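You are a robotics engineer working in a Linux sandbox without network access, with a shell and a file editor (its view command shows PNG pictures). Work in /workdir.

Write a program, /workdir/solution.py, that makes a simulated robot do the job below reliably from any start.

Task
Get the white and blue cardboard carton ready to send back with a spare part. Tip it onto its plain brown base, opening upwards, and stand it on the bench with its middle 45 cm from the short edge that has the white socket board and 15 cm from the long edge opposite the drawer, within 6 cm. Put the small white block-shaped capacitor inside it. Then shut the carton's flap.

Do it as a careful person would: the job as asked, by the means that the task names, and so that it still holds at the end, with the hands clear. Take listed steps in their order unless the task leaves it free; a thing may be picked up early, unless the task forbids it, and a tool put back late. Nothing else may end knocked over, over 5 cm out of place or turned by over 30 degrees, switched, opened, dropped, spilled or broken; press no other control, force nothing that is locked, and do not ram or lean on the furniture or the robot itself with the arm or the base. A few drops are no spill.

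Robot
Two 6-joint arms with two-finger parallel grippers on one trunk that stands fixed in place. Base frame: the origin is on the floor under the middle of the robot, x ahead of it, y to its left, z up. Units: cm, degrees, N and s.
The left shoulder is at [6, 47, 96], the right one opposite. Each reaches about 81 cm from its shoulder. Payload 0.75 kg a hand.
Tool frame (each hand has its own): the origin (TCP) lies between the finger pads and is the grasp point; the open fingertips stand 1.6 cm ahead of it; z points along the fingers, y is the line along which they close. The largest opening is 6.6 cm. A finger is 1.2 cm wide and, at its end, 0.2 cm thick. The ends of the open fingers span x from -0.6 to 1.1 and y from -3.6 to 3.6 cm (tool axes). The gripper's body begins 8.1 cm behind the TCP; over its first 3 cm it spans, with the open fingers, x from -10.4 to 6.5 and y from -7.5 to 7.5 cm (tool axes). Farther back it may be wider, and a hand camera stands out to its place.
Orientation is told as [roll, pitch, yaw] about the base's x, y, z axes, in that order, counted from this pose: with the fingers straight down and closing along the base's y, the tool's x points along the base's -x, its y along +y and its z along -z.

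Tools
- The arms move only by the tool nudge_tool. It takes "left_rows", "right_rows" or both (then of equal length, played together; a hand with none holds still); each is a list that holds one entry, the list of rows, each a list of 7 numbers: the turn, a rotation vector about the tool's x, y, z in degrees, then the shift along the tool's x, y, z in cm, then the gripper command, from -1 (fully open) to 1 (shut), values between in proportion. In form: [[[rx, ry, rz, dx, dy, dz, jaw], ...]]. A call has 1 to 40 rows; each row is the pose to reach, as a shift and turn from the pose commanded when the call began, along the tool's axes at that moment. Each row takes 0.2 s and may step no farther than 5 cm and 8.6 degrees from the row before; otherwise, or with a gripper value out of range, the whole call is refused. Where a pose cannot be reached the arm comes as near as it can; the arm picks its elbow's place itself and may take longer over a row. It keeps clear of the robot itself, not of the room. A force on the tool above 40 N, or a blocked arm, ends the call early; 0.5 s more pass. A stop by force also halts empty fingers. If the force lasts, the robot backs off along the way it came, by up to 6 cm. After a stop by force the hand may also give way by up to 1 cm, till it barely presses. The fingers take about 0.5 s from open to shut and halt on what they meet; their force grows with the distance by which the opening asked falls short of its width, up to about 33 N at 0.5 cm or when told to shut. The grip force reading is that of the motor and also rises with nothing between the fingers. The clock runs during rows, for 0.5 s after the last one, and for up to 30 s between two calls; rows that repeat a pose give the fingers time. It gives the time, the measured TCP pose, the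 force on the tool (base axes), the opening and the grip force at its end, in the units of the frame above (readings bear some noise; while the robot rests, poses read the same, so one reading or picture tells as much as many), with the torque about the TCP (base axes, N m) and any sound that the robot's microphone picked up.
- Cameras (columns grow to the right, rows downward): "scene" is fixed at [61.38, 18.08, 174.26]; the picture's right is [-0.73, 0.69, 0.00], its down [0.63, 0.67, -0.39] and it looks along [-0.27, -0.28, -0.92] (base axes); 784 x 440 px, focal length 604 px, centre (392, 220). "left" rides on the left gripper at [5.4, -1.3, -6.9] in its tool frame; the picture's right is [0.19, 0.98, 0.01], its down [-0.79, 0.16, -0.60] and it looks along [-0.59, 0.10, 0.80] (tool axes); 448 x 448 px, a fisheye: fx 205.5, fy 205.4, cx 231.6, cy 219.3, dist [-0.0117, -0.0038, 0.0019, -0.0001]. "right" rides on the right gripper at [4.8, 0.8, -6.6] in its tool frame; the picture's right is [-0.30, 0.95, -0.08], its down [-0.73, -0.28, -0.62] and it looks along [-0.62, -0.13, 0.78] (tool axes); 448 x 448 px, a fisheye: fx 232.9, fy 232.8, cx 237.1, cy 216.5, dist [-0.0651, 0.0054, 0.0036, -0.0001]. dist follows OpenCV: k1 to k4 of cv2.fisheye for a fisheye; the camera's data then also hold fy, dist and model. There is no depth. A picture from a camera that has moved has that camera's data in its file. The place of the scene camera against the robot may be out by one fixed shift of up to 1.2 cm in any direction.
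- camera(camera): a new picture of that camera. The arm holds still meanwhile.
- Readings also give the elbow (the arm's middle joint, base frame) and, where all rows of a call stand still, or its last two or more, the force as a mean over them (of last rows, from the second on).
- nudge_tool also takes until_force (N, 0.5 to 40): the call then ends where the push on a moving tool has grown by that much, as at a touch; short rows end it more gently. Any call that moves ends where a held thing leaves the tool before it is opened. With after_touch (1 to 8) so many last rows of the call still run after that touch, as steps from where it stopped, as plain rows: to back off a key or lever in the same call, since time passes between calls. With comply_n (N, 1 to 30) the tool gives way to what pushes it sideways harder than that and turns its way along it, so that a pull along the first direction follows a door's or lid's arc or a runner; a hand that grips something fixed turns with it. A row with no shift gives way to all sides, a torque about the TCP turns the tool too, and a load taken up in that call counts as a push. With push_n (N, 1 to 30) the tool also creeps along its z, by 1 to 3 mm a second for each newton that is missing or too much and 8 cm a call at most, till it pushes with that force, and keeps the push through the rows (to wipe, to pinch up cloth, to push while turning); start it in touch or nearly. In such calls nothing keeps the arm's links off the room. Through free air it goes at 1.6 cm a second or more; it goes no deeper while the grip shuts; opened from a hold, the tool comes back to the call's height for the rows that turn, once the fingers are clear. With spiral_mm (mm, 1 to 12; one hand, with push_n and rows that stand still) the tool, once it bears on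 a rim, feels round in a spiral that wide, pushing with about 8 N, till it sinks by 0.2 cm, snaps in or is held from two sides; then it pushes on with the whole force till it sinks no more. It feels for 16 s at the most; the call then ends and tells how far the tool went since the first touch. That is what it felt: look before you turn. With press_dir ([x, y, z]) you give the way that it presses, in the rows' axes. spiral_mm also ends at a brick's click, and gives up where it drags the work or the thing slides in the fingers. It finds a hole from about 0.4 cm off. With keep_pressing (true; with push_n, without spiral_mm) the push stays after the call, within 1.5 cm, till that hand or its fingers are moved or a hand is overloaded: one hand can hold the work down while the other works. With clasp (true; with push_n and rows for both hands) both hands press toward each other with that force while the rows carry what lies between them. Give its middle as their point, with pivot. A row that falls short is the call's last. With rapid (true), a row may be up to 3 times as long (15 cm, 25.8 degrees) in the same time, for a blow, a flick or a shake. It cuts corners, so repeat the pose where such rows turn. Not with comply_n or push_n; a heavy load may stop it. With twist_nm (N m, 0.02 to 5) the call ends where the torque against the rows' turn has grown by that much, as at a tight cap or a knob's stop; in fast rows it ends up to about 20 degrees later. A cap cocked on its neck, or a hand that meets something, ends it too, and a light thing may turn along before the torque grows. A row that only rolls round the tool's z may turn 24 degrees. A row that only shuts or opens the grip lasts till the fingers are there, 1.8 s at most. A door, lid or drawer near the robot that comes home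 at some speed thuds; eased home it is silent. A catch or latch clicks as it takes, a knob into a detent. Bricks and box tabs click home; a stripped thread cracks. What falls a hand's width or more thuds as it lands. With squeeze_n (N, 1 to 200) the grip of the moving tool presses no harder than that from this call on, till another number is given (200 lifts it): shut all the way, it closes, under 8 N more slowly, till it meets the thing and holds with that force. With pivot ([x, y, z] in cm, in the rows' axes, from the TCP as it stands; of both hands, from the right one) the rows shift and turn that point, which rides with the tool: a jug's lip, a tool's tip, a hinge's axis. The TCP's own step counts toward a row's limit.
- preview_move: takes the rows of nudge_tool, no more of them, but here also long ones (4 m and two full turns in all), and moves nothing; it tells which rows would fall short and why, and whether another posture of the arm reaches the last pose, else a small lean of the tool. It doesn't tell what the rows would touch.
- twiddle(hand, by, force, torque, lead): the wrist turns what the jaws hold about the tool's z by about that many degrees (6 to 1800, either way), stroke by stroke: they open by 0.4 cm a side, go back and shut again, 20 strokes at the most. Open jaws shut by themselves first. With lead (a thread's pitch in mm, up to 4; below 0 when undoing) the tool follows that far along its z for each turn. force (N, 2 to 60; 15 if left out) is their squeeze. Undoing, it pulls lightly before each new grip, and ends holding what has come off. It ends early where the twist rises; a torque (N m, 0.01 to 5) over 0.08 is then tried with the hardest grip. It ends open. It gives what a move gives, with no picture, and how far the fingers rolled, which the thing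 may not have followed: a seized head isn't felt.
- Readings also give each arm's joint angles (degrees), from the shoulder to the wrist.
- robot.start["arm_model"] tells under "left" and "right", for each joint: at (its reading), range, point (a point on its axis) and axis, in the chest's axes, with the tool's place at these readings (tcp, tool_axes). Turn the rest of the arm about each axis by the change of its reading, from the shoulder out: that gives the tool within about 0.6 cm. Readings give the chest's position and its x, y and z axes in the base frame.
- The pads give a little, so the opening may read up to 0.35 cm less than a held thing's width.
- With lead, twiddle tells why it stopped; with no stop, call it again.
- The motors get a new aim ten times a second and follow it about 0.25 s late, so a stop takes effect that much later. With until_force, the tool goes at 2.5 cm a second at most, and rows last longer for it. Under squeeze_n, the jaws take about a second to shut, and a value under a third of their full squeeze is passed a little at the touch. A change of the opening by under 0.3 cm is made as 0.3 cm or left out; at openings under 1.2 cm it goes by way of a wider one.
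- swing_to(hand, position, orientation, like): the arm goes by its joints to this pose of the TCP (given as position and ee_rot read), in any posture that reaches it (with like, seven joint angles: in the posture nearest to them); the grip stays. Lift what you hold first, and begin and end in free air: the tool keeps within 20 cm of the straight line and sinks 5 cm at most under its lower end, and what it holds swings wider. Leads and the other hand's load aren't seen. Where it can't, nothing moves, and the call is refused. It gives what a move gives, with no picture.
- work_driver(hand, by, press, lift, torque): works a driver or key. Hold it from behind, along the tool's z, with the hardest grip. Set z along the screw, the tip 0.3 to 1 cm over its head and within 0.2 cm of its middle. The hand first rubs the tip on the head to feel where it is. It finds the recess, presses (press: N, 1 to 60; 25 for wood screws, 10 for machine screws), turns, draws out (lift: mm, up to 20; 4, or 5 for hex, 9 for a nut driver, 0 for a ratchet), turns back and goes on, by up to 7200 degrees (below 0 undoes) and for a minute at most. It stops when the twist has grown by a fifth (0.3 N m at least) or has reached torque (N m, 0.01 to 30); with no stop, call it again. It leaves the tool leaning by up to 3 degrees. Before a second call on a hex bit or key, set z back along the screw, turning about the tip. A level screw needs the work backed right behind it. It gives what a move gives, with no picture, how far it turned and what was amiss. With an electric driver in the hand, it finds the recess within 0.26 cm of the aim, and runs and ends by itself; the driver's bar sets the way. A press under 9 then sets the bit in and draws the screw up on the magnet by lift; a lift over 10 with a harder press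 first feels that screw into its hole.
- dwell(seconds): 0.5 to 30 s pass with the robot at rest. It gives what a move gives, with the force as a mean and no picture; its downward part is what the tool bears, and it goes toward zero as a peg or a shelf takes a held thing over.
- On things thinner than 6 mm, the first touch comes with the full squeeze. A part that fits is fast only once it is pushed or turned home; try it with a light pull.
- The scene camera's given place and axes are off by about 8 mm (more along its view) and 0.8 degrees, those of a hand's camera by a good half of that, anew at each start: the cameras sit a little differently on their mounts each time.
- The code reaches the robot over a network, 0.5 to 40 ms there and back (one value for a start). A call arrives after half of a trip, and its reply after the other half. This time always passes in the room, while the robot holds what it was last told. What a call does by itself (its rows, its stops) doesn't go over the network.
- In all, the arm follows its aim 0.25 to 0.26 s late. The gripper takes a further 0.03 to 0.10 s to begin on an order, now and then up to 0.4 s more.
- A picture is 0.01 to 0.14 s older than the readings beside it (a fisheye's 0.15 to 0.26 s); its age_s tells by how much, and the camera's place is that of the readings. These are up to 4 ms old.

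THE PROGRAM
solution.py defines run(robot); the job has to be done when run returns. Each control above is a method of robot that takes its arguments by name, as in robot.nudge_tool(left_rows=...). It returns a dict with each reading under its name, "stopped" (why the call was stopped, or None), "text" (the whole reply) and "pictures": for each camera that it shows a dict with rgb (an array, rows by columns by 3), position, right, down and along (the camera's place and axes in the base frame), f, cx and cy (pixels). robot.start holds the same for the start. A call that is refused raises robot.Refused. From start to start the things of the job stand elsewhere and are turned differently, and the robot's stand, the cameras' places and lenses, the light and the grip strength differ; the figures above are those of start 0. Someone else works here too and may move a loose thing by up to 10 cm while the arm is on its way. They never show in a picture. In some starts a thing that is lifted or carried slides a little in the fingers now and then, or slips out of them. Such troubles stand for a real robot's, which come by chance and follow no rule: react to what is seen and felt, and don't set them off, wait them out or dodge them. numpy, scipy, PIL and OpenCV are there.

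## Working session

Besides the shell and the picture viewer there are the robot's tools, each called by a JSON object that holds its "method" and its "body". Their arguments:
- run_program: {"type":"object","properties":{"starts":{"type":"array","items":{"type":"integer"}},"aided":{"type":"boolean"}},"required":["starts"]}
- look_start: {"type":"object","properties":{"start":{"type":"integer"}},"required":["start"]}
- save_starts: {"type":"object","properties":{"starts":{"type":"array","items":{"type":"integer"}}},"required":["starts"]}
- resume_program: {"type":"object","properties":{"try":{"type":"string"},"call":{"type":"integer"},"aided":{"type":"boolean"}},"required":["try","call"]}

Start 0 reads:
time_s: 0.0
left_position: [26.17, 12.51, 115.88]
left_ee_rot: [0.5, 0.4, 0.0]
left_force: [0.9, -1.4, 0.7]
left_moment: [0.07, 0.04, 0.0]
left_width: 6.59
left_grip_force: 0.0
left_joint angles: [59.6, 13.3, 0.0, 53.1, 0.1, 114.3, 59.6]
left_elbow: [12.4, 36.1, 123.8]
right_position: [26.16, -12.67, 115.85]
right_ee_rot: [-0.6, 0.4, 0.0]
right_force: [-0.7, 0.5, 0.0]
right_moment: [-0.02, -0.03, -0.03]
right_width: 6.59
right_grip_force: 0.0
right_joint angles: [59.5, 13.0, 0.0, 53.6, 0.1, 114.2, 59.5]
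right_elbow: [12.39, -36.2, 123.9]
chest position: [0.01, 0.0, 96.0]
chest axes: [[1.0, 0.0, 0.0], [0.0, 1.0, 0.0], [0.0, 0.0, 1.0]]
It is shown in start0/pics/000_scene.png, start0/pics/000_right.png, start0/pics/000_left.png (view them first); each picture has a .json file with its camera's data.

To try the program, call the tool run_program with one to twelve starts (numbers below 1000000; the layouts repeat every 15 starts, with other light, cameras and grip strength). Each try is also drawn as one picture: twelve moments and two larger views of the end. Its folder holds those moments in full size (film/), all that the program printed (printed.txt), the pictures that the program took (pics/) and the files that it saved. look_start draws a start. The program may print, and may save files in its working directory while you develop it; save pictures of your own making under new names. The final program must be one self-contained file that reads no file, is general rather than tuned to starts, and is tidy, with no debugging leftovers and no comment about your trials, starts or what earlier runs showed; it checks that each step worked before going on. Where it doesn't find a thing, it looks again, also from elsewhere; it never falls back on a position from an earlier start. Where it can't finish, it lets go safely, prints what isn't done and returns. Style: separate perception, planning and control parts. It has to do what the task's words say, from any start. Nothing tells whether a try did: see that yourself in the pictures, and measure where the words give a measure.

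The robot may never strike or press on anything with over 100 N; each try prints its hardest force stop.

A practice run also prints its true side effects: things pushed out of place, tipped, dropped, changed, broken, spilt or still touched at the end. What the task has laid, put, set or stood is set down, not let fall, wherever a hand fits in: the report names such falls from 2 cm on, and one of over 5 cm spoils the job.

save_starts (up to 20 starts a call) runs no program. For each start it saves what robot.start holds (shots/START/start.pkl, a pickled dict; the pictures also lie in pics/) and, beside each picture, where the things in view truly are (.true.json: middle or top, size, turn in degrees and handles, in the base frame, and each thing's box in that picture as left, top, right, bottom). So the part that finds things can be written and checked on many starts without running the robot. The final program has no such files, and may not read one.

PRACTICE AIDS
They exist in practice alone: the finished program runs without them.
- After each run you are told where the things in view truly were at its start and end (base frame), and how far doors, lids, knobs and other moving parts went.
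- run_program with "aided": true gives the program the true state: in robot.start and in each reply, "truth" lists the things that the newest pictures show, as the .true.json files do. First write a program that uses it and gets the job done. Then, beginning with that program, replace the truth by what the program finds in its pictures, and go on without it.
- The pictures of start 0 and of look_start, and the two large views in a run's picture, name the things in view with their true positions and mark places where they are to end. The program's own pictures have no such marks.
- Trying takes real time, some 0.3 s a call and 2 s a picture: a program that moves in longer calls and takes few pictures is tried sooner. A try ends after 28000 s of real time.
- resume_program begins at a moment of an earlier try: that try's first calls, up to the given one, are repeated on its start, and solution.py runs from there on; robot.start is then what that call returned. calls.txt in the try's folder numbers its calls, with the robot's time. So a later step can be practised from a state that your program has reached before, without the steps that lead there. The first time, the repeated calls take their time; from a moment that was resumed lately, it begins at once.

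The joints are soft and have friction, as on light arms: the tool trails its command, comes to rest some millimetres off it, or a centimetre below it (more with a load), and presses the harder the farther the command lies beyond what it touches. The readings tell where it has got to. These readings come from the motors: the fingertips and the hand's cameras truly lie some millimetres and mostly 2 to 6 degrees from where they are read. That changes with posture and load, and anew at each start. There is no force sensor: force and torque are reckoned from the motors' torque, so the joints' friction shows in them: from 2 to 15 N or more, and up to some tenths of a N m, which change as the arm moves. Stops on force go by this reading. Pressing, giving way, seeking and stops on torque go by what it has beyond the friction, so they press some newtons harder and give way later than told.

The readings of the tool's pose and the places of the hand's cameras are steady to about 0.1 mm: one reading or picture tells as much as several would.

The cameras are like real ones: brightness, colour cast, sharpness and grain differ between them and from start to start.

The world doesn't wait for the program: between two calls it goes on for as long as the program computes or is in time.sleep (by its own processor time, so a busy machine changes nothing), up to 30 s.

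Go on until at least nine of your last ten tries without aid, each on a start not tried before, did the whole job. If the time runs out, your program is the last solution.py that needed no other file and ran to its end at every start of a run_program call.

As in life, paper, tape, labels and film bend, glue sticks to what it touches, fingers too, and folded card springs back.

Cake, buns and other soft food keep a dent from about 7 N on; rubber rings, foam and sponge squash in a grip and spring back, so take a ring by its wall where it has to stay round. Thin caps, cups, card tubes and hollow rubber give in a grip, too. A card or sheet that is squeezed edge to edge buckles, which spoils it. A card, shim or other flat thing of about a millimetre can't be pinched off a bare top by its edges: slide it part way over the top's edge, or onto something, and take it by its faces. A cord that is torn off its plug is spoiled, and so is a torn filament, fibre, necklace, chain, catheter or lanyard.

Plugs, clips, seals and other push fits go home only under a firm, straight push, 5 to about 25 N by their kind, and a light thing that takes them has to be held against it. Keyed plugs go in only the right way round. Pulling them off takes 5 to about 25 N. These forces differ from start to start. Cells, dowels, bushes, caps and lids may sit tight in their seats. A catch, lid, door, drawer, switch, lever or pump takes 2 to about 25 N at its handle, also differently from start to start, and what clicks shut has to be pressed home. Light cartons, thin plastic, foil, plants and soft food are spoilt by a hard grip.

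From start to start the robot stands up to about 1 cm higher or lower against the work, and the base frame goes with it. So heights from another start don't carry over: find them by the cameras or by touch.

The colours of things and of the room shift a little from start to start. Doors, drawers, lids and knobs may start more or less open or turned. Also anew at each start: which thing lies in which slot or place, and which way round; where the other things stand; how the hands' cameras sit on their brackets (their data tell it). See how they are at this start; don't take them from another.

```bash
cd /workdir; ls -laR . | head -50; cat start0/pics/*.json; nproc; free -g; python3 -c "import cv2, scipy, numpy; print(cv2.__version__, scipy.__version__, numpy.__version__)"; python3 --version
```

```text
.:
total 16
drwxr-xr-x  4 agent agent 4096 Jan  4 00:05 .
drwxr-xr-x 22 root  root  4096 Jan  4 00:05 ..
drwxr-xr-x  2 agent agent 4096 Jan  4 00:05 pics
drwxr-xr-x  3 agent agent 4096 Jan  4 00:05 start0

./pics:
total 8
drwxr-xr-x 2 agent agent 4096 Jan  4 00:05 .
drwxr-xr-x 4 agent agent 4096 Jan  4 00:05 ..

./start0:
total 12
drwxr-xr-x 3 agent agent 4096 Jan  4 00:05 .
drwxr-xr-x 4 agent agent 4096 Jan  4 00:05 ..
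drwxr-xr-x 2 agent agent 4096 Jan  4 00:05 pics

./start0/pics:
total 1168
drwxr-xr-x 2 agent agent   4096 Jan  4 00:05 .
drwxr-xr-x 3 agent agent   4096 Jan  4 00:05 ..
-rw-r--r-- 1 agent agent    272 Jan  1  1970 000_left.json
-rw-r--r-- 1 agent agent 278775 Jan  1  1970 000_left.png
-rw-r--r-- 1 agent agent    274 Jan  1  1970 000_right.json
-rw-r--r-- 1 agent agent 318626 Jan  1  1970 000_right.png
-rw-r--r-- 1 agent agent    196 Jan  1  1970 000_scene.json
-rw-r--r-- 1 agent agent 569661 Jan  1  1970 000_scene.png
{"position": [20.6, 11.11, 122.79], "right": [-0.1863, 0.9825, -0.0036], "down": [0.7913, 0.1522, 0.5922], "along": [0.5823, 0.1075, -0.8058], "f": 205.5, "cx": 231.6, "cy": 219.3, "fy": 205.4, "dist": [-0.0117, -0.0038, 0.0019, -0.0001], "model": "fisheye", "age_s": 0.2}{"position": [21.44, -11.68, 122.48], "right": [0.2986, 0.952, 0.0688], "down": [0.7343, -0.2751, 0.6206], "along": [0.6096, -0.1348, -0.7811], "f": 232.9, "cx": 237.1, "cy": 216.5, "fy": 232.8, "dist": [-0.0651, 0.0054, 0.0036, -0.0001], "model": "fisheye", "age_s": 0.195}{"position": [61.38, 18.08, 174.26], "right": [-0.7282, 0.6854, 0.0], "down": [0.6312, 0.6705, -0.3899], "along": [-0.2673, -0.2839, -0.9208], "f": 604.4, "cx": 392.0, "cy": 220.0, "age_s": 0.041}2
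               total        used        free      shared  buff/cache   available
Mem:               3           0           3           0           0           3
Swap:              0           0           0
4.12.0 1.16.1 2.3.5
Python 3.13.15
```

View /workdir/start0/pics/000_scene.png

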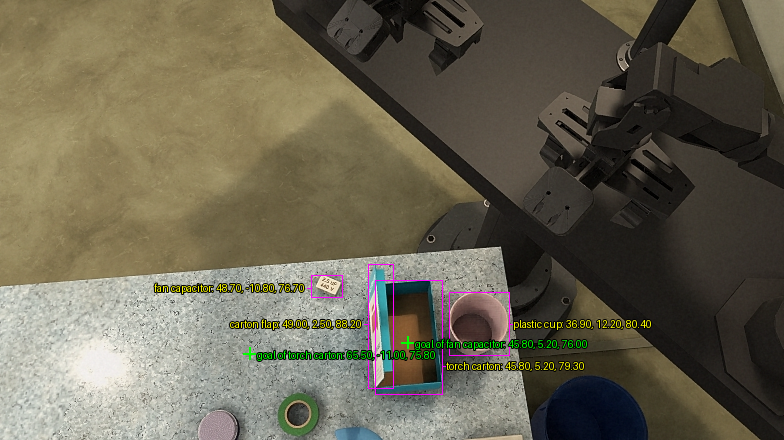

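View /workdir/start0/pics/000_right.png

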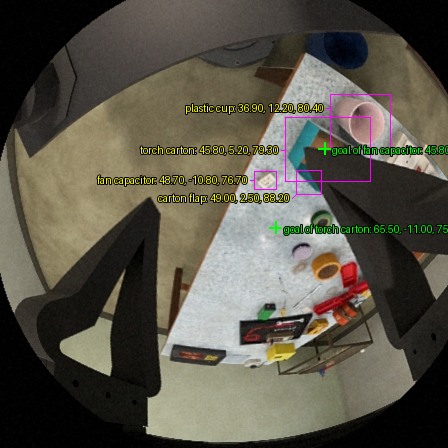

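View /workdir/start0/pics/000_left.png

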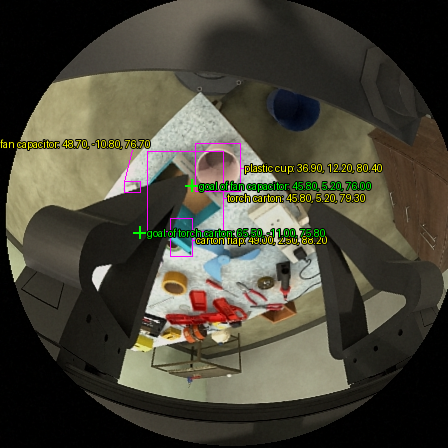

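{"method": "save_starts", "body": {"starts": [0,1,2,3,4,5,6,7,8,9,10,11,12,13,14,15,16,17,18,19]}}

```text
shots/0: start.pkl, pics/000_scene.true.json, pics/000_right.true.json, pics/000_left.true.json
shots/1: start.pkl, pics/000_scene.true.json, pics/000_right.true.json, pics/000_left.true.json
shots/2: start.pkl, pics/000_scene.true.json, pics/000_right.true.json, pics/000_left.true.json
shots/3: start.pkl, pics/000_scene.true.json, pics/000_right.true.json, pics/000_left.true.json
shots/4: start.pkl, pics/000_scene.true.json, pics/000_right.true.json, pics/000_left.true.json
shots/5: start.pkl, pics/000_scene.true.json, pics/000_right.true.json, pics/000_left.true.json
shots/6: start.pkl, pics/000_scene.true.json, pics/000_right.true.json, pics/000_left.true.json
shots/7: start.pkl, pics/000_scene.true.json, pics/000_right.true.json, pics/000_left.true.json
shots/8: start.pkl, pics/000_scene.true.json, pics/000_right.true.json, pics/000_left.true.json
shots/9: start.pkl, pics/000_scene.true.json, pics/000_right.true.json, pics/000_left.true.json
shots/10: start.pkl, pics/000_scene.true.json, pics/000_right.true.json, pics/000_left.true.json
shots/11: start.pkl, pics/000_scene.true.json, pics/000_right.true.json, pics/000_left.true.json
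shots/12: start.pkl, pics/000_scene.true.json, pics/000_right.true.json, pics/000_left.true.json
shots/13: start.pkl, pics/000_scene.true.json, pics/000_right.true.json, pics/000_left.true.json
shots/14: start.pkl, pics/000_scene.true.json, pics/000_right.true.json, pics/000_left.true.json
shots/15: start.pkl, pics/000_scene.true.json, pics/000_right.true.json, pics/000_left.true.json
shots/16: start.pkl, pics/000_scene.true.json, pics/000_right.true.json, pics/000_left.true.json
shots/17: start.pkl, pics/000_scene.true.json, pics/000_right.true.json, pics/000_left.true.json
shots/18: start.pkl, pics/000_scene.true.json, pics/000_right.true.json, pics/000_left.true.json
shots/19: start.pkl, pics/000_scene.true.json, pics/000_right.true.json, pics/000_left.true.json
```

{"method": "look_start", "body": {"start": 1}}

```text
time_s: 0.0
left_position: [31.83, 42.05, 113.85]
left_ee_rot: [0.1, 0.5, 0.0]
left_force: [0.3, 0.9, 0.4]
left_moment: [-0.03, -0.06, 0.03]
left_width: 6.6
left_grip_force: 0.0
left_joint angles: [10.9, -16.1, 0.0, 91.9, 0.0, 104.7, 10.9]
left_elbow: [3.49, 47.52, 126.5]
right_position: [30.01, -47.02, 115.73]
right_ee_rot: [-0.1, 0.5, 0.1]
right_force: [-0.3, -0.3, 0.9]
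right_moment: [0.0, 0.03, 0.01]
right_width: 6.6
right_grip_force: 0.1
right_joint angles: [0.0, -19.3, 0.0, 91.0, -0.1, 108.8, -0.2]
right_elbow: [1.69, -47.01, 126.28]
chest position: [-0.01, 0.0, 96.0]
chest axes: [[1.0, 0.0, 0.0], [0.0, 1.0, 0.0], [0.0, 0.0, 1.0]]
pictures: runs/002_start1/pics/000_scene.png, runs/002_start1/pics/000_right.png, runs/002_start1/pics/000_left.png
```

```bash
cd /workdir; ls shots/0 shots/0/pics; cat shots/0/pics/*.true.json; python3 -c "
import pickle
s=pickle.load(open('shots/0/start.pkl','rb'))
for k,v in s.items():
    if k=='pictures':
        for c,p in v.items():
            print(c,{a:(b if a!='rgb' else b.shape) for a,b in p.items()})
    else: print(k,repr(v))
"
```

```text
shots/0:
pics
start.pkl

shots/0/pics:
000_left.json
000_left.png
000_left.true.json
000_right.json
000_right.png
000_right.true.json
000_scene.json
000_scene.png
000_scene.true.json
{"time_s": 0.0, "things": [{"name": "torch carton", "centre": [45.8, 5.2, 79.3], "size": [10.0, 16.0, 6.9], "yaw": 141.0, "tilt": 0, "foot_top_z": [75.8, 82.7], "box": [147, 151, 223, 231]}, {"name": "bench back strip", "top": [81.7, -27.6, 75.8], "size": [120.0, 23.0], "yaw": 141.0}, {"name": "fan capacitor", "centre": [48.7, -10.8, 76.7], "size": [5.3, 2.4, 1.8], "yaw": 112.0, "tilt": 0, "foot_top_z": [75.8, 77.6], "box": [124, 181, 140, 192]}, {"name": "torch carton", "top": [45.8, 5.2, 76.0], "size": [9.2, 15.2], "yaw": 141.0}, {"name": "carton flap", "centre": [49.0, 2.5, 88.2], "handles": [[48.5, 3.0, 93.2]], "moves": "turns", "axis": [0.64, 0.77, 0.0], "pivot": [49.7, 2.0, 82.8], "now": 81.7, "shut_open": [0.0, 150.0], "box": [170, 218, 192, 256]}, {"name": "plastic cup", "centre": [36.9, 12.2, 80.4], "size": [9.0, 9.0, 9.0], "yaw": 176.0, "tilt": 0, "foot_top_z": [75.8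, 84.9], "box": [195, 143, 240, 191]}]}{"time_s": 0.0, "things": [{"name": "torch carton", "centre": [45.8, 5.2, 79.3], "size": [10.0, 16.0, 6.9], "yaw": 141.0, "tilt": 0, "foot_top_z": [75.8, 82.7], "box": [285, 117, 370, 181]}, {"name": "bench back strip", "top": [81.7, -27.6, 75.8], "size": [120.0, 23.0], "yaw": 141.0}, {"name": "fan capacitor", "centre": [48.7, -10.8, 76.7], "size": [5.3, 2.4, 1.8], "yaw": 112.0, "tilt": 0, "foot_top_z": [75.8, 77.6], "box": [254, 171, 276, 189]}, {"name": "torch carton", "top": [45.8, 5.2, 76.0], "size": [9.2, 15.2], "yaw": 141.0}, {"name": "carton flap", "centre": [49.0, 2.5, 88.2], "handles": [[48.5, 3.0, 93.2]], "moves": "turns", "axis": [0.64, 0.77, 0.0], "pivot": [49.7, 2.0, 82.8], "now": 81.7, "shut_open": [0.0, 150.0], "box": [296, 170, 321, 194]}, {"name": "plastic cup", "centre": [36.9, 12.2, 80.4], "size": [9.0, 9.0, 9.0], "yaw": 176.0, "tilt": 0, "foot_top_z": [75.8, 84.9], "box": [330, 94, 390, 149]}]}{"time_s": 0.0, "things": [{"name": "torch carton", "centre": [45.8, 5.2, 79.3], "size": [10.0, 16.0, 6.9], "yaw": 141.0, "tilt": 0, "foot_top_z": [75.8, 82.7], "box": [375, 280, 442, 394]}, {"name": "bench back strip", "top": [81.7, -27.6, 75.8], "size": [120.0, 23.0], "yaw": 141.0}, {"name": "fan capacitor", "centre": [48.7, -10.8, 76.7], "size": [5.3, 2.4, 1.8], "yaw": 112.0, "tilt": 0, "foot_top_z": [75.8, 77.6], "box": [311, 275, 342, 297]}, {"name": "torch carton", "top": [45.8, 5.2, 76.0], "size": [9.2, 15.2], "yaw": 141.0}, {"name": "carton flap", "centre": [49.0, 2.5, 88.2], "handles": [[48.5, 3.0, 93.2]], "moves": "turns", "axis": [0.64, 0.77, 0.0], "pivot": [49.7, 2.0, 82.8], "now": 81.7, "shut_open": [0.0, 150.0], "box": [368, 264, 393, 388]}, {"name": "plastic cup", "centre": [36.9, 12.2, 80.4], "size": [9.0, 9.0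, 9.0], "yaw": 176.0, "tilt": 0, "foot_top_z": [75.8, 84.9], "box": [449, 292, 509, 355]}]}stopped None
text 'time_s: 0.0\nleft_position: [26.17, 12.51, 115.88]\nleft_ee_rot: [0.5, 0.4, 0.0]\nleft_force: [0.9, -1.4, 0.7]\nleft_moment: [0.07, 0.04, 0.0]\nleft_width: 6.59\nleft_grip_force: 0.0\nleft_joint angles: [59.6, 13.3, 0.0, 53.1, 0.1, 114.3, 59.6]\nleft_elbow: [12.4, 36.1, 123.8]\nright_position: [26.16, -12.67, 115.85]\nright_ee_rot: [-0.6, 0.4, 0.0]\nright_force: [-0.7, 0.5, 0.0]\nright_moment: [-0.02, -0.03, -0.03]\nright_width: 6.59\nright_grip_force: 0.0\nright_joint angles: [59.5, 13.0, 0.0, 53.6, 0.1, 114.2, 59.5]\nright_elbow: [12.39, -36.2, 123.9]\nchest position: [0.01, 0.0, 96.0]\nchest axes: [[1.0, 0.0, 0.0], [0.0, 1.0, 0.0], [0.0, 0.0, 1.0]]'
time_s 0.0
left_position [26.17, 12.51, 115.88]
left_ee_rot [0.5, 0.4, 0.0]
left_force [0.9, -1.4, 0.7]
left_moment [0.07, 0.04, 0.0]
left_width 6.59
left_grip_force 0.0
left_joint angles [59.6, 13.3, 0.0, 53.1, 0.1, 114.3, 59.6]
left_elbow [12.4, 36.1, 123.8]
right_position [26.16, -12.67, 115.85]
right_ee_rot [-0.6, 0.4, 0.0]
right_force [-0.7, 0.5, 0.0]
right_moment [-0.02, -0.03, -0.03]
right_width 6.59
right_grip_force 0.0
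right_joint angles [59.5, 13.0, 0.0, 53.6, 0.1, 114.2, 59.5]
right_elbow [12.39, -36.2, 123.9]
chest position [0.01, 0.0, 96.0]
chest axes [[1.0, 0.0, 0.0], [0.0, 1.0, 0.0], [0.0, 0.0, 1.0]]
scene {'position': array([ 61.38,  18.08, 174.26]), 'right': array([-0.7282,  0.6854,  0.    ]), 'down': array([ 0.6312,  0.6705, -0.3899]), 'along': array([-0.2673, -0.2839, -0.9208]), 'f': 604.4, 'cx': 392.0, 'cy': 220.0, 'age_s': 0.041, 'rgb': (440, 784, 3)}
right {'position': array([ 21.44, -11.68, 122.48]), 'right': array([0.2986, 0.952 , 0.0688]), 'down': array([ 0.7343, -0.2751,  0.6206]), 'along': array([ 0.6096, -0.1348, -0.7811]), 'f': 232.9, 'cx': 237.1, 'cy': 216.5, 'fy': 232.8, 'dist': array([-0.0651,  0.0054,  0.0036, -0.0001]), 'model': 'fisheye', 'age_s': 0.195, 'rgb': (448, 448, 3)}
left {'position': array([ 20.6 ,  11.11, 122.79]), 'right': array([-0.1863,  0.9825, -0.0036]), 'down': array([0.7913, 0.1522, 0.5922]), 'along': array([ 0.5823,  0.1075, -0.8058]), 'f': 205.5, 'cx': 231.6, 'cy': 219.3, 'fy': 205.4, 'dist': array([-0.0117, -0.0038,  0.0019, -0.0001]), 'model': 'fisheye', 'age_s': 0.2, 'rgb': (448, 448, 3)}
arm_model {'left': {'at': [59.64, 13.29, 0.0, 53.1, 0.1, 114.26, 59.62], 'range': [[-175.0, 175.0], [-104.0, 70.0], [0.0, 0.0], [2.0, 178.0], [-175.0, 175.0], [-105.0, 126.0], [-175.0, 175.0]], 'point': [[6.0, 47.0, -4.81], [6.0, 47.0, 0.0], [6.0, 47.0, 0.0], [12.41, 36.05, 27.83], [21.68, 20.24, 35.84], [26.31, 12.33, 39.85], [26.23, 12.42, 29.37]], 'axis': [[0.0, 0.0, -1.0], [0.8629, 0.5054, 0.0], [0.0, 0.0, 0.0], [0.8629, 0.5054, 0.0], [-0.4631, 0.7906, -0.4006], [0.8632, 0.5048, -0.0016], [0.007, -0.0088, 0.9999]], 'slides': [False, False, False, False, False, False, False], 'tcp': [26.17, 12.51, 19.87], 'tool_axes': [[-1.0, 0.0002, 0.0062], [0.0003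, 1.0, 0.0088], [-0.0062, 0.0088, -0.9999]]}, 'right': {'at': [59.54, 13.01, 0.0, 53.6, 0.12, 114.15, 59.49], 'range': [[-175.0, 175.0], [-104.0, 70.0], [0.0, 0.0], [2.0, 178.0], [-175.0, 175.0], [-105.0, 126.0], [-175.0, 175.0]], 'point': [[6.0, -47.0, -4.8], [6.0, -47.0, 0.0], [6.0, -47.0, 0.0], [12.36, -36.18, 27.89], [21.67, -20.36, 35.83], [26.32, -12.45, 39.8], [26.24, -12.56, 29.33]], 'axis': [[0.0, 0.0, 1.0], [-0.8619, 0.507, 0.0], [0.0, 0.0, 0.0], [-0.8619, 0.507, 0.0], [0.4653, 0.7911, 0.3971], [-0.8624, 0.5063, 0.0019], [-0.0083, -0.0104, -0.9999]], 'slides': [False, False, False, False, False, False, False], 'tcp': [26.17, -12.66, 19.83], 'tool_axes': [[-1.0, -0.0009, 0.0075], [-0.001, 0.9999, -0.0104], [-0.0075, -0.0104, -0.9999]]}}
```

View /workdir/runs/002_start1/pics/000_scene.png

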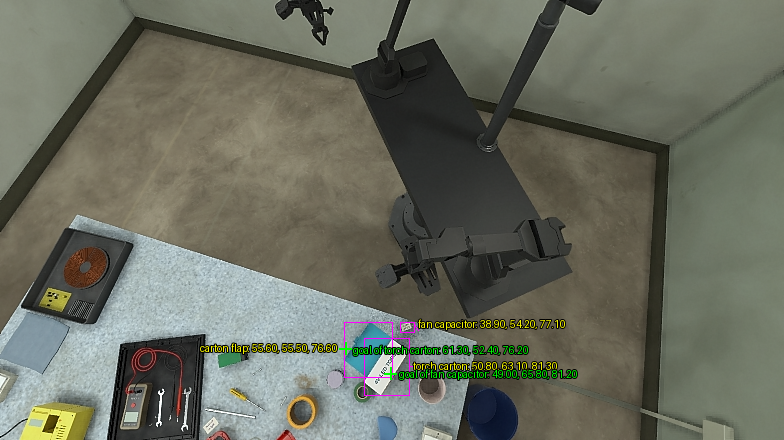

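```bash
cd /workdir; cat > tab.py <<'E'
import pickle,json,glob,sys
import numpy as np
for s in map(int,sys.argv[1:]):
    st=pickle.load(open(f'shots/{s}/start.pkl','rb'))
    th={}
    for c in ('scene','left','right'):
        for t in json.load(open(f'shots/{s}/pics/000_{c}.true.json'))['things']:
            k=t['name']+('_top' if 'top' in t else '')
            th.setdefault(k,dict(t,cams=''))['cams']+=c[0]
    sc=st['pictures']['scene']
    print('==',s,'L',st['left_position'],st['left_ee_rot'],'R',st['right_position'],st['right_ee_rot'],'cam',sc['position'],sc['along'],sc['f'],sc['rgb'].shape,{k:v for k,v in sc.items() if k in('dist','model')})
    for c in ('left','right'):
        p=st['pictures'][c]; print('   ',c,p['rgb'].shape,p['f'],p.get('model'))
    for k,t in th.items():
        print('   ',k,{a:b for a,b in t.items() if a not in('name','box','moves','shut_open')})
E
python3 tab.py $(seq 0 19)
```

```text
== 0 L [26.17, 12.51, 115.88] [0.5, 0.4, 0.0] R [26.16, -12.67, 115.85] [-0.6, 0.4, 0.0] cam [ 61.38  18.08 174.26] [-0.2673 -0.2839 -0.9208] 604.4 (440, 784, 3) {}
    left (448, 448, 3) 205.5 fisheye
    right (448, 448, 3) 232.9 fisheye
    torch carton {'centre': [45.8, 5.2, 79.3], 'size': [10.0, 16.0, 6.9], 'yaw': 141.0, 'tilt': 0, 'foot_top_z': [75.8, 82.7], 'cams': 'slr'}
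    bench back strip_top {'top': [81.7, -27.6, 75.8], 'size': [120.0, 23.0], 'yaw': 141.0, 'cams': 'slr'}
    fan capacitor {'centre': [48.7, -10.8, 76.7], 'size': [5.3, 2.4, 1.8], 'yaw': 112.0, 'tilt': 0, 'foot_top_z': [75.8, 77.6], 'cams': 'slr'}
    torch carton_top {'top': [45.8, 5.2, 76.0], 'size': [9.2, 15.2], 'yaw': 141.0, 'cams': 'slr'}
    carton flap {'centre': [49.0, 2.5, 88.2], 'handles': [[48.5, 3.0, 93.2]], 'axis': [0.64, 0.77, 0.0], 'pivot': [49.7, 2.0, 82.8], 'now': 81.7, 'cams': 'slr'}
    plastic cup {'centre': [36.9, 12.2, 80.4], 'size': [9.0, 9.0, 9.0], 'yaw': 176.0, 'tilt': 0, 'foot_top_z': [75.8, 84.9], 'cams': 'slr'}
== 1 L [31.83, 42.05, 113.85] [0.1, 0.5, 0.0] R [30.01, -47.02, 115.73] [-0.1, 0.5, 0.1] cam [ 43.09  52.91 203.82] [-0.1231 -0.2954 -0.9474] 322.6 (440, 784, 3) {}
    left (448, 448, 3) 235.0 fisheye
    right (448, 448, 3) 222.3 fisheye
    torch carton {'centre': [50.8, 63.1, 81.3], 'size': [10.0, 16.0, 6.9], 'yaw': 123.0, 'tilt': 90, 'foot_top_z': [76.2, 86.3], 'cams': 'slr'}
    bench back strip_top {'top': [77.4, 35.8, 76.2], 'size': [120.0, 23.0], 'yaw': 140.0, 'cams': 'slr'}
    fan capacitor {'centre': [38.9, 54.2, 77.1], 'size': [5.3, 2.4, 1.8], 'yaw': -2.0, 'tilt': 0, 'foot_top_z': [76.2, 78.0], 'cams': 'slr'}
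    torch carton_top {'top': [49.0, 65.8, 81.2], 'size': [9.2, 15.2], 'yaw': 123.0, 'cams': 'slr'}
    carton flap {'centre': [55.6, 55.5, 76.6], 'handles': [[58.3, 51.2, 76.8]], 'axis': [0.84, 0.54, 0.0], 'pivot': [52.7, 60.1, 76.3], 'now': 87.8, 'cams': 'slr'}
== 2 L [27.44, 9.56, 115.27] [0.7, 0.5, -0.1] R [27.28, -9.93, 115.26] [-0.7, 0.4, 0.0] cam [ 36.62   1.73 178.39] [ 0.0602 -0.032  -0.9977] 490.7 (440, 784, 3) {}
    left (448, 448, 3) 199.2 fisheye
    right (448, 448, 3) 213.2 fisheye
    torch carton {'centre': [47.4, 4.4, 78.8], 'size': [10.0, 16.0, 6.9], 'yaw': 135.0, 'tilt': 0, 'foot_top_z': [75.3, 82.2], 'cams': 'slr'}
    bench back strip_top {'top': [80.0, -31.6, 75.4], 'size': [120.0, 23.0], 'yaw': 135.0, 'cams': 'slr'}
    fan capacitor {'centre': [42.2, -7.0, 76.2], 'size': [5.3, 2.4, 1.8], 'yaw': -131.0, 'tilt': 0, 'foot_top_z': [75.3, 77.1], 'cams': 'slr'}
    torch carton_top {'top': [47.4, 4.4, 75.5], 'size': [9.2, 15.2], 'yaw': 135.0, 'cams': 'slr'}
    carton flap {'centre': [51.2, 0.6, 87.7], 'handles': [[51.6, 0.3, 92.7]], 'axis': [0.71, 0.71, 0.0], 'pivot': [50.9, 0.9, 82.3], 'now': 95.2, 'cams': 'slr'}
    plastic cup {'centre': [42.7, 15.2, 79.9], 'size': [9.0, 9.0, 9.0], 'yaw': 164.0, 'tilt': 0, 'foot_top_z': [75.3, 84.4], 'cams': 'slr'}
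== 3 L [27.59, 9.2, 112.78] [0.7, 0.3, 0.0] R [26.21, -12.51, 115.7] [-0.6, 0.3, 0.1] cam [ 57.81 -25.24 174.28] [-0.2269  0.2655 -0.937 ] 496.6 (440, 784, 3) {}
    left (448, 448, 3) 210.8 fisheye
    right (448, 448, 3) 226.8 fisheye
    torch carton {'centre': [55.5, -4.4, 81.3], 'size': [10.0, 16.0, 6.9], 'yaw': 54.0, 'tilt': 88, 'foot_top_z': [75.3, 87.2], 'cams': 'slr'}
    bench back strip_top {'top': [81.4, -34.5, 75.3], 'size': [120.0, 23.0], 'yaw': 136.0, 'cams': 'slr'}
    fan capacitor {'centre': [50.1, -14.7, 76.2], 'size': [5.3, 2.4, 1.8], 'yaw': 16.0, 'tilt': 0, 'foot_top_z': [75.3, 77.1], 'cams': 'slr'}
    torch carton_top {'top': [53.5, -1.8, 81.2], 'size': [9.2, 15.2], 'yaw': 54.0, 'cams': 'slr'}
    carton flap {'centre': [60.7, -11.9, 76.4], 'handles': [[63.8, -15.9, 76.2]], 'axis': [0.78, 0.61, -0.11], 'pivot': [57.4, -7.6, 76.4], 'now': 92.7, 'cams': 'slr'}
    plastic cup {'centre': [48.2, 8.4, 79.8], 'size': [9.0, 9.0, 9.0], 'yaw': 79.0, 'tilt': 0, 'foot_top_z': [75.3, 84.3], 'cams': 'slr'}
== 4 L [26.65, 11.48, 115.19] [0.8, 0.5, 0.0] R [27.58, -9.15, 115.26] [-0.6, 0.4, 0.0] cam [ 54.2  -18.47 172.91] [-0.3329  0.2099 -0.9193] 570.8 (440, 784, 3) {}
    left (448, 448, 3) 225.0 fisheye
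    right (448, 448, 3) 225.2 fisheye
    torch carton {'centre': [41.4, 4.7, 78.7], 'size': [10.0, 16.0, 6.9], 'yaw': 91.0, 'tilt': 0, 'foot_top_z': [75.2, 82.1], 'cams': 'slr'}
    bench back strip_top {'top': [40.0, -44.0, 75.2], 'size': [120.0, 23.0], 'yaw': 91.0, 'cams': 'slr'}
    fan capacitor {'centre': [31.8, -1.5, 76.1], 'size': [5.3, 2.4, 1.8], 'yaw': 108.0, 'tilt': 0, 'foot_top_z': [75.2, 77.0], 'cams': 'slr'}
    torch carton_top {'top': [41.4, 4.7, 75.4], 'size': [9.2, 15.2], 'yaw': 91.0, 'cams': 'slr'}
    carton flap {'centre': [41.5, -0.7, 87.6], 'handles': [[41.5, -1.1, 92.7]], 'axis': [1.0, 0.02, 0.0], 'pivot': [41.5, -0.3, 82.2], 'now': 94.1, 'cams': 'slr'}
    plastic cup {'centre': [45.1, 14.4, 79.8], 'size': [9.0, 9.0, 9.0], 'yaw': 89.0, 'tilt': 0, 'foot_top_z': [75.2, 84.3], 'cams': 'slr'}
== 5 L [28.05, 7.74, 112.62] [0.7, 0.4, 0.0] R [31.36, -16.64, 112.67] [-0.5, 0.4, -0.1] cam [ 53.38 -33.21 171.87] [-0.1286  0.3883 -0.9125] 573.1 (440, 784, 3) {}
    left (448, 448, 3) 202.8 fisheye
    right (448, 448, 3) 197.2 fisheye
    torch carton {'centre': [53.0, -5.3, 81.1], 'size': [10.0, 16.0, 6.9], 'yaw': -174.0, 'tilt': 86, 'foot_top_z': [75.2, 86.9], 'cams': 'slr'}
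    bench back strip_top {'top': [80.5, -36.0, 75.2], 'size': [120.0, 23.0], 'yaw': 134.0, 'cams': 'slr'}
    fan capacitor {'centre': [45.8, -15.4, 76.1], 'size': [5.3, 2.4, 1.8], 'yaw': -31.0, 'tilt': 0, 'foot_top_z': [75.2, 77.0], 'cams': 'slr'}
    torch carton_top {'top': [50.6, -3.1, 80.8], 'size': [9.2, 15.2], 'yaw': -174.0, 'cams': 'slr'}
    carton flap {'centre': [60.0, -11.5, 77.0], 'handles': [[63.6, -15.0, 77.4]], 'axis': [0.69, 0.72, 0.08], 'pivot': [56.1, -7.7, 76.3], 'now': 88.0, 'cams': 'slr'}
    plastic cup {'centre': [46.3, 9.3, 79.7], 'size': [9.0, 9.0, 9.0], 'yaw': 143.0, 'tilt': 0, 'foot_top_z': [75.2, 84.2], 'cams': 'slr'}
== 6 L [25.54, 13.91, 116.15] [0.6, 0.4, -0.1] R [30.01, -46.97, 115.74] [0.1, 0.5, 0.3] cam [ 40.6  -34.09 182.01] [-0.0094  0.4282 -0.9037] 604.4 (440, 784, 3) {}
    left (448, 448, 3) 211.0 fisheye
    right (448, 448, 3) 213.8 fisheye
    torch carton {'centre': [51.0, 3.7, 82.0], 'size': [10.0, 16.0, 6.9], 'yaw': 51.0, 'tilt': 90, 'foot_top_z': [76.1, 87.9], 'cams': 'slr'}
    fan capacitor {'centre': [47.1, -5.6, 77.0], 'size': [5.3, 2.4, 1.8], 'yaw': 178.0, 'tilt': 0, 'foot_top_z': [76.1, 77.9], 'cams': 'slr'}
    torch carton_top {'top': [48.6, 6.0, 82.0], 'size': [9.2, 15.2], 'yaw': 51.0, 'cams': 'slr'}
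    carton flap {'centre': [57.1, -2.4, 78.9], 'handles': [[60.8, -5.5, 80.5]], 'axis': [0.67, 0.73, -0.12], 'pivot': [53.2, 0.9, 77.1], 'now': 71.1, 'cams': 'slr'}
    plastic cup {'centre': [39.4, 14.6, 80.6], 'size': [9.0, 9.0, 9.0], 'yaw': 172.0, 'tilt': 0, 'foot_top_z': [76.1, 85.1], 'cams': 'slr'}
== 7 L [30.08, 47.05, 118.67] [0.0, 0.4, 0.0] R [25.44, -38.16, 118.91] [-0.4, 0.4, 0.0] cam [ 64.94  -5.25 197.87] [-0.3323  0.0197 -0.943 ] 558.0 (440, 784, 3) {}
    left (448, 448, 3) 219.8 fisheye
    right (448, 448, 3) 222.3 fisheye
    torch carton {'centre': [38.9, -32.2, 79.8], 'size': [10.0, 16.0, 6.9], 'yaw': 94.0, 'tilt': 0, 'foot_top_z': [76.4, 83.2], 'cams': 'slr'}
    bench back strip_top {'top': [39.6, -80.7, 76.4], 'size': [120.0, 23.0], 'yaw': 94.0, 'cams': 'slr'}
    fan capacitor {'centre': [41.3, -43.1, 77.3], 'size': [5.3, 2.4, 1.8], 'yaw': -160.0, 'tilt': 0, 'foot_top_z': [76.4, 78.2], 'cams': 'slr'}
    torch carton_top {'top': [38.9, -32.2, 76.5], 'size': [9.2, 15.2], 'yaw': 94.0, 'cams': 'slr'}
    carton flap {'centre': [39.1, -35.8, 88.6], 'handles': [[39.0, -34.6, 93.5]], 'axis': [1.0, 0.07, 0.0], 'pivot': [39.2, -37.2, 83.3], 'now': 75.7, 'cams': 'slr'}
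    top left small parts cabinet drawer {'centre': [23.1, 89.9, 113.8], 'handles': [[23.7, 81.6, 115.5]], 'axis': [0.07, -1.0, 0.0], 'now': 0.0, 'cams': 'slr'}
    top second small parts cabinet drawer {'centre': [32.8, 90.5, 113.8], 'handles': [[33.4, 82.2, 115.5]], 'axis': [0.07, -1.0, 0.0], 'now': 0.0, 'cams': 'slr'}
    plastic cup {'centre': [36.4, -20.0, 80.9], 'size': [9.0, 9.0, 9.0], 'yaw': 39.0, 'tilt': 0, 'foot_top_z': [76.4, 85.4], 'cams': 'slr'}
== 8 L [26.19, 12.51, 116.02] [0.6, 0.3, -0.2] R [26.55, -11.78, 116.0] [-0.6, 0.4, 0.1] cam [ 49.07  14.93 176.73] [-0.1111 -0.2617 -0.9587] 604.4 (440, 784, 3) {}
    left (448, 448, 3) 209.3 fisheye
    right (448, 448, 3) 216.9 fisheye
    torch carton {'centre': [46.3, 1.8, 79.4], 'size': [10.0, 16.0, 6.9], 'yaw': 135.0, 'tilt': 0, 'foot_top_z': [76.0, 82.9], 'cams': 'slr'}
    bench back strip_top {'top': [79.0, -34.2, 76.0], 'size': [120.0, 23.0], 'yaw': 135.0, 'cams': 'slr'}
    fan capacitor {'centre': [47.4, -8.4, 76.9], 'size': [5.3, 2.4, 1.8], 'yaw': 23.0, 'tilt': 0, 'foot_top_z': [76.0, 77.8], 'cams': 'slr'}
    torch carton_top {'top': [46.3, 1.8, 76.2], 'size': [9.2, 15.2], 'yaw': 135.0, 'cams': 'slr'}
    carton flap {'centre': [48.2, -0.1, 87.9], 'handles': [[46.8, 1.3, 92.5]], 'axis': [0.7, 0.71, 0.0], 'pivot': [49.9, -1.7, 82.9], 'now': 65.4, 'cams': 'slr'}
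    plastic cup {'centre': [38.8, 9.8, 80.5], 'size': [9.0, 9.0, 9.0], 'yaw': 110.0, 'tilt': 0, 'foot_top_z': [76.0, 85.0], 'cams': 'slr'}
== 9 L [27.3, 9.75, 112.68] [0.7, 0.5, -0.1] R [26.78, -11.26, 112.7] [-0.6, 0.4, 0.0] cam [ 48.63  -3.59 177.82] [-0.0686  0.041  -0.9968] 470.1 (440, 784, 3) {}
    left (448, 448, 3) 228.4 fisheye
    right (448, 448, 3) 211.4 fisheye
    torch carton {'centre': [55.0, -2.3, 80.3], 'size': [10.0, 16.0, 6.9], 'yaw': 136.0, 'tilt': 90, 'foot_top_z': [75.3, 85.3], 'cams': 'slr'}
    bench back strip_top {'top': [82.5, -31.4, 75.3], 'size': [120.0, 23.0], 'yaw': 136.0, 'cams': 'slr'}
    fan capacitor {'centre': [42.0, -5.6, 76.2], 'size': [5.3, 2.4, 1.8], 'yaw': -169.0, 'tilt': 0, 'foot_top_z': [75.3, 77.1], 'cams': 'slr'}
    torch carton_top {'top': [52.6, 0.0, 80.3], 'size': [9.2, 15.2], 'yaw': 136.0, 'cams': 'slr'}
    carton flap {'centre': [61.3, -8.4, 76.8], 'handles': [[64.8, -11.8, 78.1]], 'axis': [0.7, 0.72, 0.0], 'pivot': [57.5, -4.7, 75.3], 'now': 74.8, 'cams': 'slr'}
    plastic cup {'centre': [46.8, 10.2, 79.8], 'size': [9.0, 9.0, 9.0], 'yaw': 118.0, 'tilt': 0, 'foot_top_z': [75.3, 84.3], 'cams': 'slr'}
== 10 L [28.29, 30.81, 116.36] [0.1, 0.3, -0.1] R [30.05, -46.95, 115.78] [0.1, 0.3, 0.0] cam [ 64.92  36.43 205.02] [-0.2722  0.1881 -0.9437] 604.4 (440, 784, 3) {}
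    left (448, 448, 3) 226.6 fisheye
    right (448, 448, 3) 222.0 fisheye
    torch carton {'centre': [35.7, 71.1, 79.6], 'size': [10.0, 16.0, 6.9], 'yaw': 140.0, 'tilt': 0, 'foot_top_z': [76.2, 83.0], 'cams': 'slr'}
    bench back strip_top {'top': [71.2, 38.0, 76.2], 'size': [120.0, 23.0], 'yaw': 140.0, 'cams': 'slr'}
    fan capacitor {'centre': [37.8, 53.9, 77.1], 'size': [5.3, 2.4, 1.8], 'yaw': -70.0, 'tilt': 0, 'foot_top_z': [76.2, 78.0], 'cams': 'slr'}
    torch carton_top {'top': [35.7, 71.1, 76.3], 'size': [9.2, 15.2], 'yaw': 140.0, 'cams': 'slr'}
    carton flap {'centre': [38.2, 69.0, 88.3], 'handles': [[37.1, 70.0, 93.1]], 'axis': [0.64, 0.77, 0.0], 'pivot': [39.5, 67.9, 83.1], 'now': 72.5, 'cams': 'slr'}
== 11 L [27.72, 8.58, 112.68] [0.7, 0.4, -0.1] R [26.4, -12.05, 112.7] [-0.6, 0.3, 0.1] cam [ 49.88 -22.45 174.86] [-0.0946  0.2942 -0.9511] 604.4 (440, 784, 3) {}
    left (448, 448, 3) 228.4 fisheye
    right (448, 448, 3) 203.4 fisheye
    torch carton {'centre': [53.8, -0.6, 81.3], 'size': [10.0, 16.0, 6.9], 'yaw': 47.0, 'tilt': 90, 'foot_top_z': [75.2, 87.3], 'cams': 'slr'}
    bench back strip_top {'top': [82.0, -29.9, 75.3], 'size': [120.0, 23.0], 'yaw': 138.0, 'cams': 'slr'}
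    fan capacitor {'centre': [48.5, -5.9, 76.1], 'size': [5.3, 2.4, 1.8], 'yaw': -103.0, 'tilt': 0, 'foot_top_z': [75.2, 77.1], 'cams': 'slr'}
    torch carton_top {'top': [51.5, 1.8, 81.3], 'size': [9.2, 15.2], 'yaw': 47.0, 'cams': 'slr'}
    carton flap {'centre': [59.5, -7.6, 76.6], 'handles': [[62.9, -11.3, 76.7]], 'axis': [0.72, 0.68, -0.13], 'pivot': [55.7, -3.7, 76.4], 'now': 88.9, 'cams': 'slr'}
    plastic cup {'centre': [43.1, 7.9, 79.8], 'size': [9.0, 9.0, 9.0], 'yaw': 145.0, 'tilt': 0, 'foot_top_z': [75.2, 84.3], 'cams': 'slr'}
== 12 L [27.7, 8.72, 112.74] [0.7, 0.3, 0.0] R [26.81, -11.18, 112.75] [-0.7, 0.4, 0.0] cam [ 53.61 -24.94 170.12] [-0.2321  0.3171 -0.9195] 515.8 (440, 784, 3) {}
    left (448, 448, 3) 214.8 fisheye
    right (448, 448, 3) 210.3 fisheye
    torch carton {'centre': [51.0, -2.7, 81.2], 'size': [10.0, 16.0, 6.9], 'yaw': 3.0, 'tilt': 90, 'foot_top_z': [75.3, 87.1], 'cams': 'slr'}
    bench back strip_top {'top': [50.4, -43.1, 75.3], 'size': [120.0, 23.0], 'yaw': 96.0, 'cams': 'slr'}
    fan capacitor {'centre': [40.3, -4.5, 76.2], 'size': [5.3, 2.4, 1.8], 'yaw': -61.0, 'tilt': 0, 'foot_top_z': [75.3, 77.1], 'cams': 'slr'}
    torch carton_top {'top': [51.1, 0.5, 81.2], 'size': [9.2, 15.2], 'yaw': 3.0, 'cams': 'slr'}
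    carton flap {'centre': [50.2, -11.7, 76.6], 'handles': [[50.1, -16.8, 76.7]], 'axis': [0.99, -0.03, -0.11], 'pivot': [50.3, -6.3, 76.3], 'now': 88.1, 'cams': 'slr'}
    plastic cup {'centre': [51.9, 13.3, 79.9], 'size': [9.0, 9.0, 9.0], 'yaw': 45.0, 'tilt': 0, 'foot_top_z': [75.3, 84.4], 'cams': 'slr'}
== 13 L [27.76, 8.74, 113.96] [0.7, 0.4, 0.0] R [25.7, -13.42, 114.02] [-0.5, 0.2, 0.0] cam [ 39.78  -5.42 174.17] [-0.0855  0.0604 -0.9945] 497.0 (440, 784, 3) {}
    left (448, 448, 3) 206.3 fisheye
    right (448, 448, 3) 233.1 fisheye
    torch carton {'centre': [44.2, -2.3, 81.6], 'size': [10.0, 16.0, 6.9], 'yaw': 87.0, 'tilt': 90, 'foot_top_z': [76.5, 86.6], 'cams': 'slr'}
    bench back strip_top {'top': [45.7, -43.1, 76.5], 'size': [120.0, 23.0], 'yaw': 96.0, 'cams': 'slr'}
    fan capacitor {'centre': [32.0, -10.1, 77.4], 'size': [5.3, 2.4, 1.8], 'yaw': -100.0, 'tilt': 0, 'foot_top_z': [76.5, 78.3], 'cams': 'slr'}
    torch carton_top {'top': [44.4, 1.0, 81.5], 'size': [9.2, 15.2], 'yaw': 87.0, 'cams': 'slr'}
    carton flap {'centre': [43.8, -11.0, 78.1], 'handles': [[43.6, -15.9, 79.5]], 'axis': [1.0, -0.05, 0.0], 'pivot': [44.1, -5.8, 76.6], 'now': 74.6, 'cams': 'slr'}
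    plastic cup {'centre': [45.1, 11.1, 81.0], 'size': [9.0, 9.0, 9.0], 'yaw': 61.0, 'tilt': 0, 'foot_top_z': [76.5, 85.6], 'cams': 'slr'}
== 14 L [28.34, 6.6, 112.96] [0.8, 0.4, 0.0] R [30.6, -17.89, 113.04] [-0.6, 0.4, 0.0] cam [ 58.19  -7.19 211.56] [-0.1649  0.0041 -0.9863] 604.4 (440, 784, 3) {}
    left (448, 448, 3) 197.6 fisheye
    right (448, 448, 3) 218.5 fisheye
    torch carton {'centre': [52.8, -7.1, 80.6], 'size': [10.0, 16.0, 6.9], 'yaw': 122.0, 'tilt': 90, 'foot_top_z': [75.6, 85.7], 'cams': 'slr'}
    bench back strip_top {'top': [76.8, -39.6, 75.6], 'size': [120.0, 23.0], 'yaw': 130.0, 'cams': 'slr'}
    fan capacitor {'centre': [35.8, -6.4, 76.5], 'size': [5.3, 2.4, 1.8], 'yaw': -74.0, 'tilt': 0, 'foot_top_z': [75.6, 77.4], 'cams': 'slr'}
    torch carton_top {'top': [51.0, -4.3, 80.6], 'size': [9.2, 15.2], 'yaw': 122.0, 'cams': 'slr'}
    carton flap {'centre': [57.5, -14.7, 75.8], 'handles': [[60.2, -19.0, 75.8]], 'axis': [0.85, 0.53, 0.0], 'pivot': [54.7, -10.1, 75.7], 'now': 89.6, 'cams': 'slr'}
    plastic cup {'centre': [47.9, 7.0, 80.1], 'size': [9.0, 9.0, 9.0], 'yaw': 88.0, 'tilt': 0, 'foot_top_z': [75.6, 84.6], 'cams': 'slr'}
== 15 L [26.38, 12.15, 115.4] [0.6, 0.4, 0.0] R [27.96, -7.92, 115.31] [-0.7, 0.4, 0.0] cam [ 36.21   8.22 178.35] [ 0.0373 -0.1269 -0.9912] 604.4 (440, 784, 3) {}
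    left (448, 448, 3) 213.9 fisheye
    right (448, 448, 3) 212.2 fisheye
    torch carton {'centre': [45.8, 5.2, 78.8], 'size': [10.0, 16.0, 6.9], 'yaw': 141.0, 'tilt': 0, 'foot_top_z': [75.4, 82.2], 'cams': 'slr'}
    bench back strip_top {'top': [81.7, -27.6, 75.4], 'size': [120.0, 23.0], 'yaw': 141.0, 'cams': 'slr'}
    fan capacitor {'centre': [48.7, -10.8, 76.3], 'size': [5.3, 2.4, 1.8], 'yaw': 112.0, 'tilt': 0, 'foot_top_z': [75.4, 77.2], 'cams': 'slr'}
    torch carton_top {'top': [45.8, 5.2, 75.5], 'size': [9.2, 15.2], 'yaw': 141.0, 'cams': 'slr'}
    carton flap {'centre': [50.4, 1.5, 87.7], 'handles': [[51.1, 0.9, 92.7]], 'axis': [0.64, 0.77, 0.0], 'pivot': [49.7, 2.0, 82.3], 'now': 100.2, 'cams': 'slr'}
    plastic cup {'centre': [36.9, 12.2, 79.9], 'size': [9.0, 9.0, 9.0], 'yaw': 176.0, 'tilt': 0, 'foot_top_z': [75.4, 84.4], 'cams': 'slr'}
== 16 L [32.02, 38.41, 114.02] [0.2, 0.5, 0.0] R [29.99, -47.01, 115.75] [-0.1, 0.5, 0.1] cam [ 53.61  43.21 205.26] [-0.1917 -0.2097 -0.9588] 364.4 (440, 784, 3) {}
    left (448, 448, 3) 215.6 fisheye
    right (448, 448, 3) 231.7 fisheye
    torch carton {'centre': [49.3, 62.8, 81.5], 'size': [10.0, 16.0, 6.9], 'yaw': 129.0, 'tilt': 90, 'foot_top_z': [76.5, 86.5], 'cams': 'slr'}
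    bench back strip_top {'top': [77.4, 35.8, 76.5], 'size': [120.0, 23.0], 'yaw': 140.0, 'cams': 'slr'}
    fan capacitor {'centre': [38.9, 54.2, 77.4], 'size': [5.3, 2.4, 1.8], 'yaw': -2.0, 'tilt': 0, 'foot_top_z': [76.5, 78.3], 'cams': 'slr'}
    torch carton_top {'top': [47.3, 65.4, 81.5], 'size': [9.2, 15.2], 'yaw': 129.0, 'cams': 'slr'}
    carton flap {'centre': [54.9, 55.8, 77.2], 'handles': [[58.0, 51.9, 77.8]], 'axis': [0.78, 0.62, 0.0], 'pivot': [51.5, 60.1, 76.5], 'now': 83.5, 'cams': 'slr'}
== 17 L [27.48, 9.4, 115.85] [0.7, 0.5, -0.1] R [26.98, -10.73, 115.85] [-0.7, 0.4, 0.1] cam [ 54.98  -8.58 178.09] [-0.1758  0.0974 -0.9796] 480.2 (440, 784, 3) {}
    left (448, 448, 3) 197.8 fisheye
    right (448, 448, 3) 206.5 fisheye
    torch carton {'centre': [47.4, 4.4, 79.4], 'size': [10.0, 16.0, 6.9], 'yaw': 135.0, 'tilt': 0, 'foot_top_z': [75.9, 82.8], 'cams': 'slr'}
    bench back strip_top {'top': [80.0, -31.6, 75.9], 'size': [120.0, 23.0], 'yaw': 135.0, 'cams': 'slr'}
    fan capacitor {'centre': [42.2, -6.9, 76.8], 'size': [5.3, 2.4, 1.8], 'yaw': -131.0, 'tilt': 0, 'foot_top_z': [75.9, 77.7], 'cams': 'slr'}
    torch carton_top {'top': [47.4, 4.4, 76.1], 'size': [9.2, 15.2], 'yaw': 135.0, 'cams': 'slr'}
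    carton flap {'centre': [50.3, 1.5, 88.3], 'handles': [[49.9, 2.0, 93.3]], 'axis': [0.71, 0.71, 0.0], 'pivot': [50.9, 0.9, 82.9], 'now': 81.7, 'cams': 'slr'}
    plastic cup {'centre': [42.7, 15.2, 80.5], 'size': [9.0, 9.0, 9.0], 'yaw': 164.0, 'tilt': 0, 'foot_top_z': [75.9, 85.0], 'cams': 'slr'}
== 18 L [26.99, 10.87, 113.31] [0.6, 0.4, 0.0] R [30.33, -18.36, 113.38] [-0.5, 0.3, -0.1] cam [ 44.18 -26.18 175.62] [-0.0187  0.3064 -0.9517] 604.4 (440, 784, 3) {}
    left (448, 448, 3) 199.3 fisheye
    right (448, 448, 3) 219.5 fisheye
    torch carton {'centre': [55.1, -3.5, 81.4], 'size': [10.0, 16.0, 6.9], 'yaw': 119.0, 'tilt': 80, 'foot_top_z': [75.9, 87.0], 'cams': 'slr'}
    bench back strip_top {'top': [81.4, -34.5, 75.9], 'size': [120.0, 23.0], 'yaw': 136.0, 'cams': 'slr'}
    fan capacitor {'centre': [50.1, -14.8, 76.8], 'size': [5.3, 2.4, 1.8], 'yaw': 17.0, 'tilt': 0, 'foot_top_z': [75.9, 77.7], 'cams': 'slr'}
    torch carton_top {'top': [53.6, -0.7, 80.8], 'size': [9.2, 15.2], 'yaw': 119.0, 'cams': 'slr'}
    carton flap {'centre': [59.8, -11.9, 78.6], 'handles': [[62.1, -16.2, 79.8]], 'axis': [0.88, 0.48, 0.0], 'pivot': [57.2, -7.4, 77.1], 'now': 85.5, 'cams': 'slr'}
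    plastic cup {'centre': [48.2, 8.4, 80.4], 'size': [9.0, 9.0, 9.0], 'yaw': 79.0, 'tilt': 0, 'foot_top_z': [75.9, 84.9], 'cams': 'slr'}
== 19 L [26.59, 11.65, 115.05] [0.7, 0.5, 0.0] R [27.68, -8.78, 115.14] [-0.6, 0.4, 0.0] cam [ 51.67 -22.06 172.69] [-0.2944  0.2522 -0.9218] 563.8 (440, 784, 3) {}
    left (448, 448, 3) 211.0 fisheye
    right (448, 448, 3) 215.8 fisheye
    torch carton {'centre': [41.4, 4.6, 78.5], 'size': [10.0, 16.0, 6.9], 'yaw': 91.0, 'tilt': 0, 'foot_top_z': [75.1, 82.0], 'cams': 'slr'}
    bench back strip_top {'top': [40.0, -44.0, 75.1], 'size': [120.0, 23.0], 'yaw': 91.0, 'cams': 'slr'}
    fan capacitor {'centre': [31.8, -1.5, 76.0], 'size': [5.3, 2.4, 1.8], 'yaw': 108.0, 'tilt': 0, 'foot_top_z': [75.1, 76.9], 'cams': 'slr'}
    torch carton_top {'top': [41.4, 4.6, 75.3], 'size': [9.2, 15.2], 'yaw': 91.0, 'cams': 'slr'}
    carton flap {'centre': [41.4, 1.6, 87.1], 'handles': [[41.4, 3.4, 91.8]], 'axis': [1.0, 0.02, 0.0], 'pivot': [41.5, -0.4, 82.1], 'now': 68.6, 'cams': 'slr'}
    plastic cup {'centre': [45.1, 14.5, 79.6], 'size': [9.0, 9.0, 9.0], 'yaw': 89.0, 'tilt': 0, 'foot_top_z': [75.1, 84.1], 'cams': 'slr'}
```

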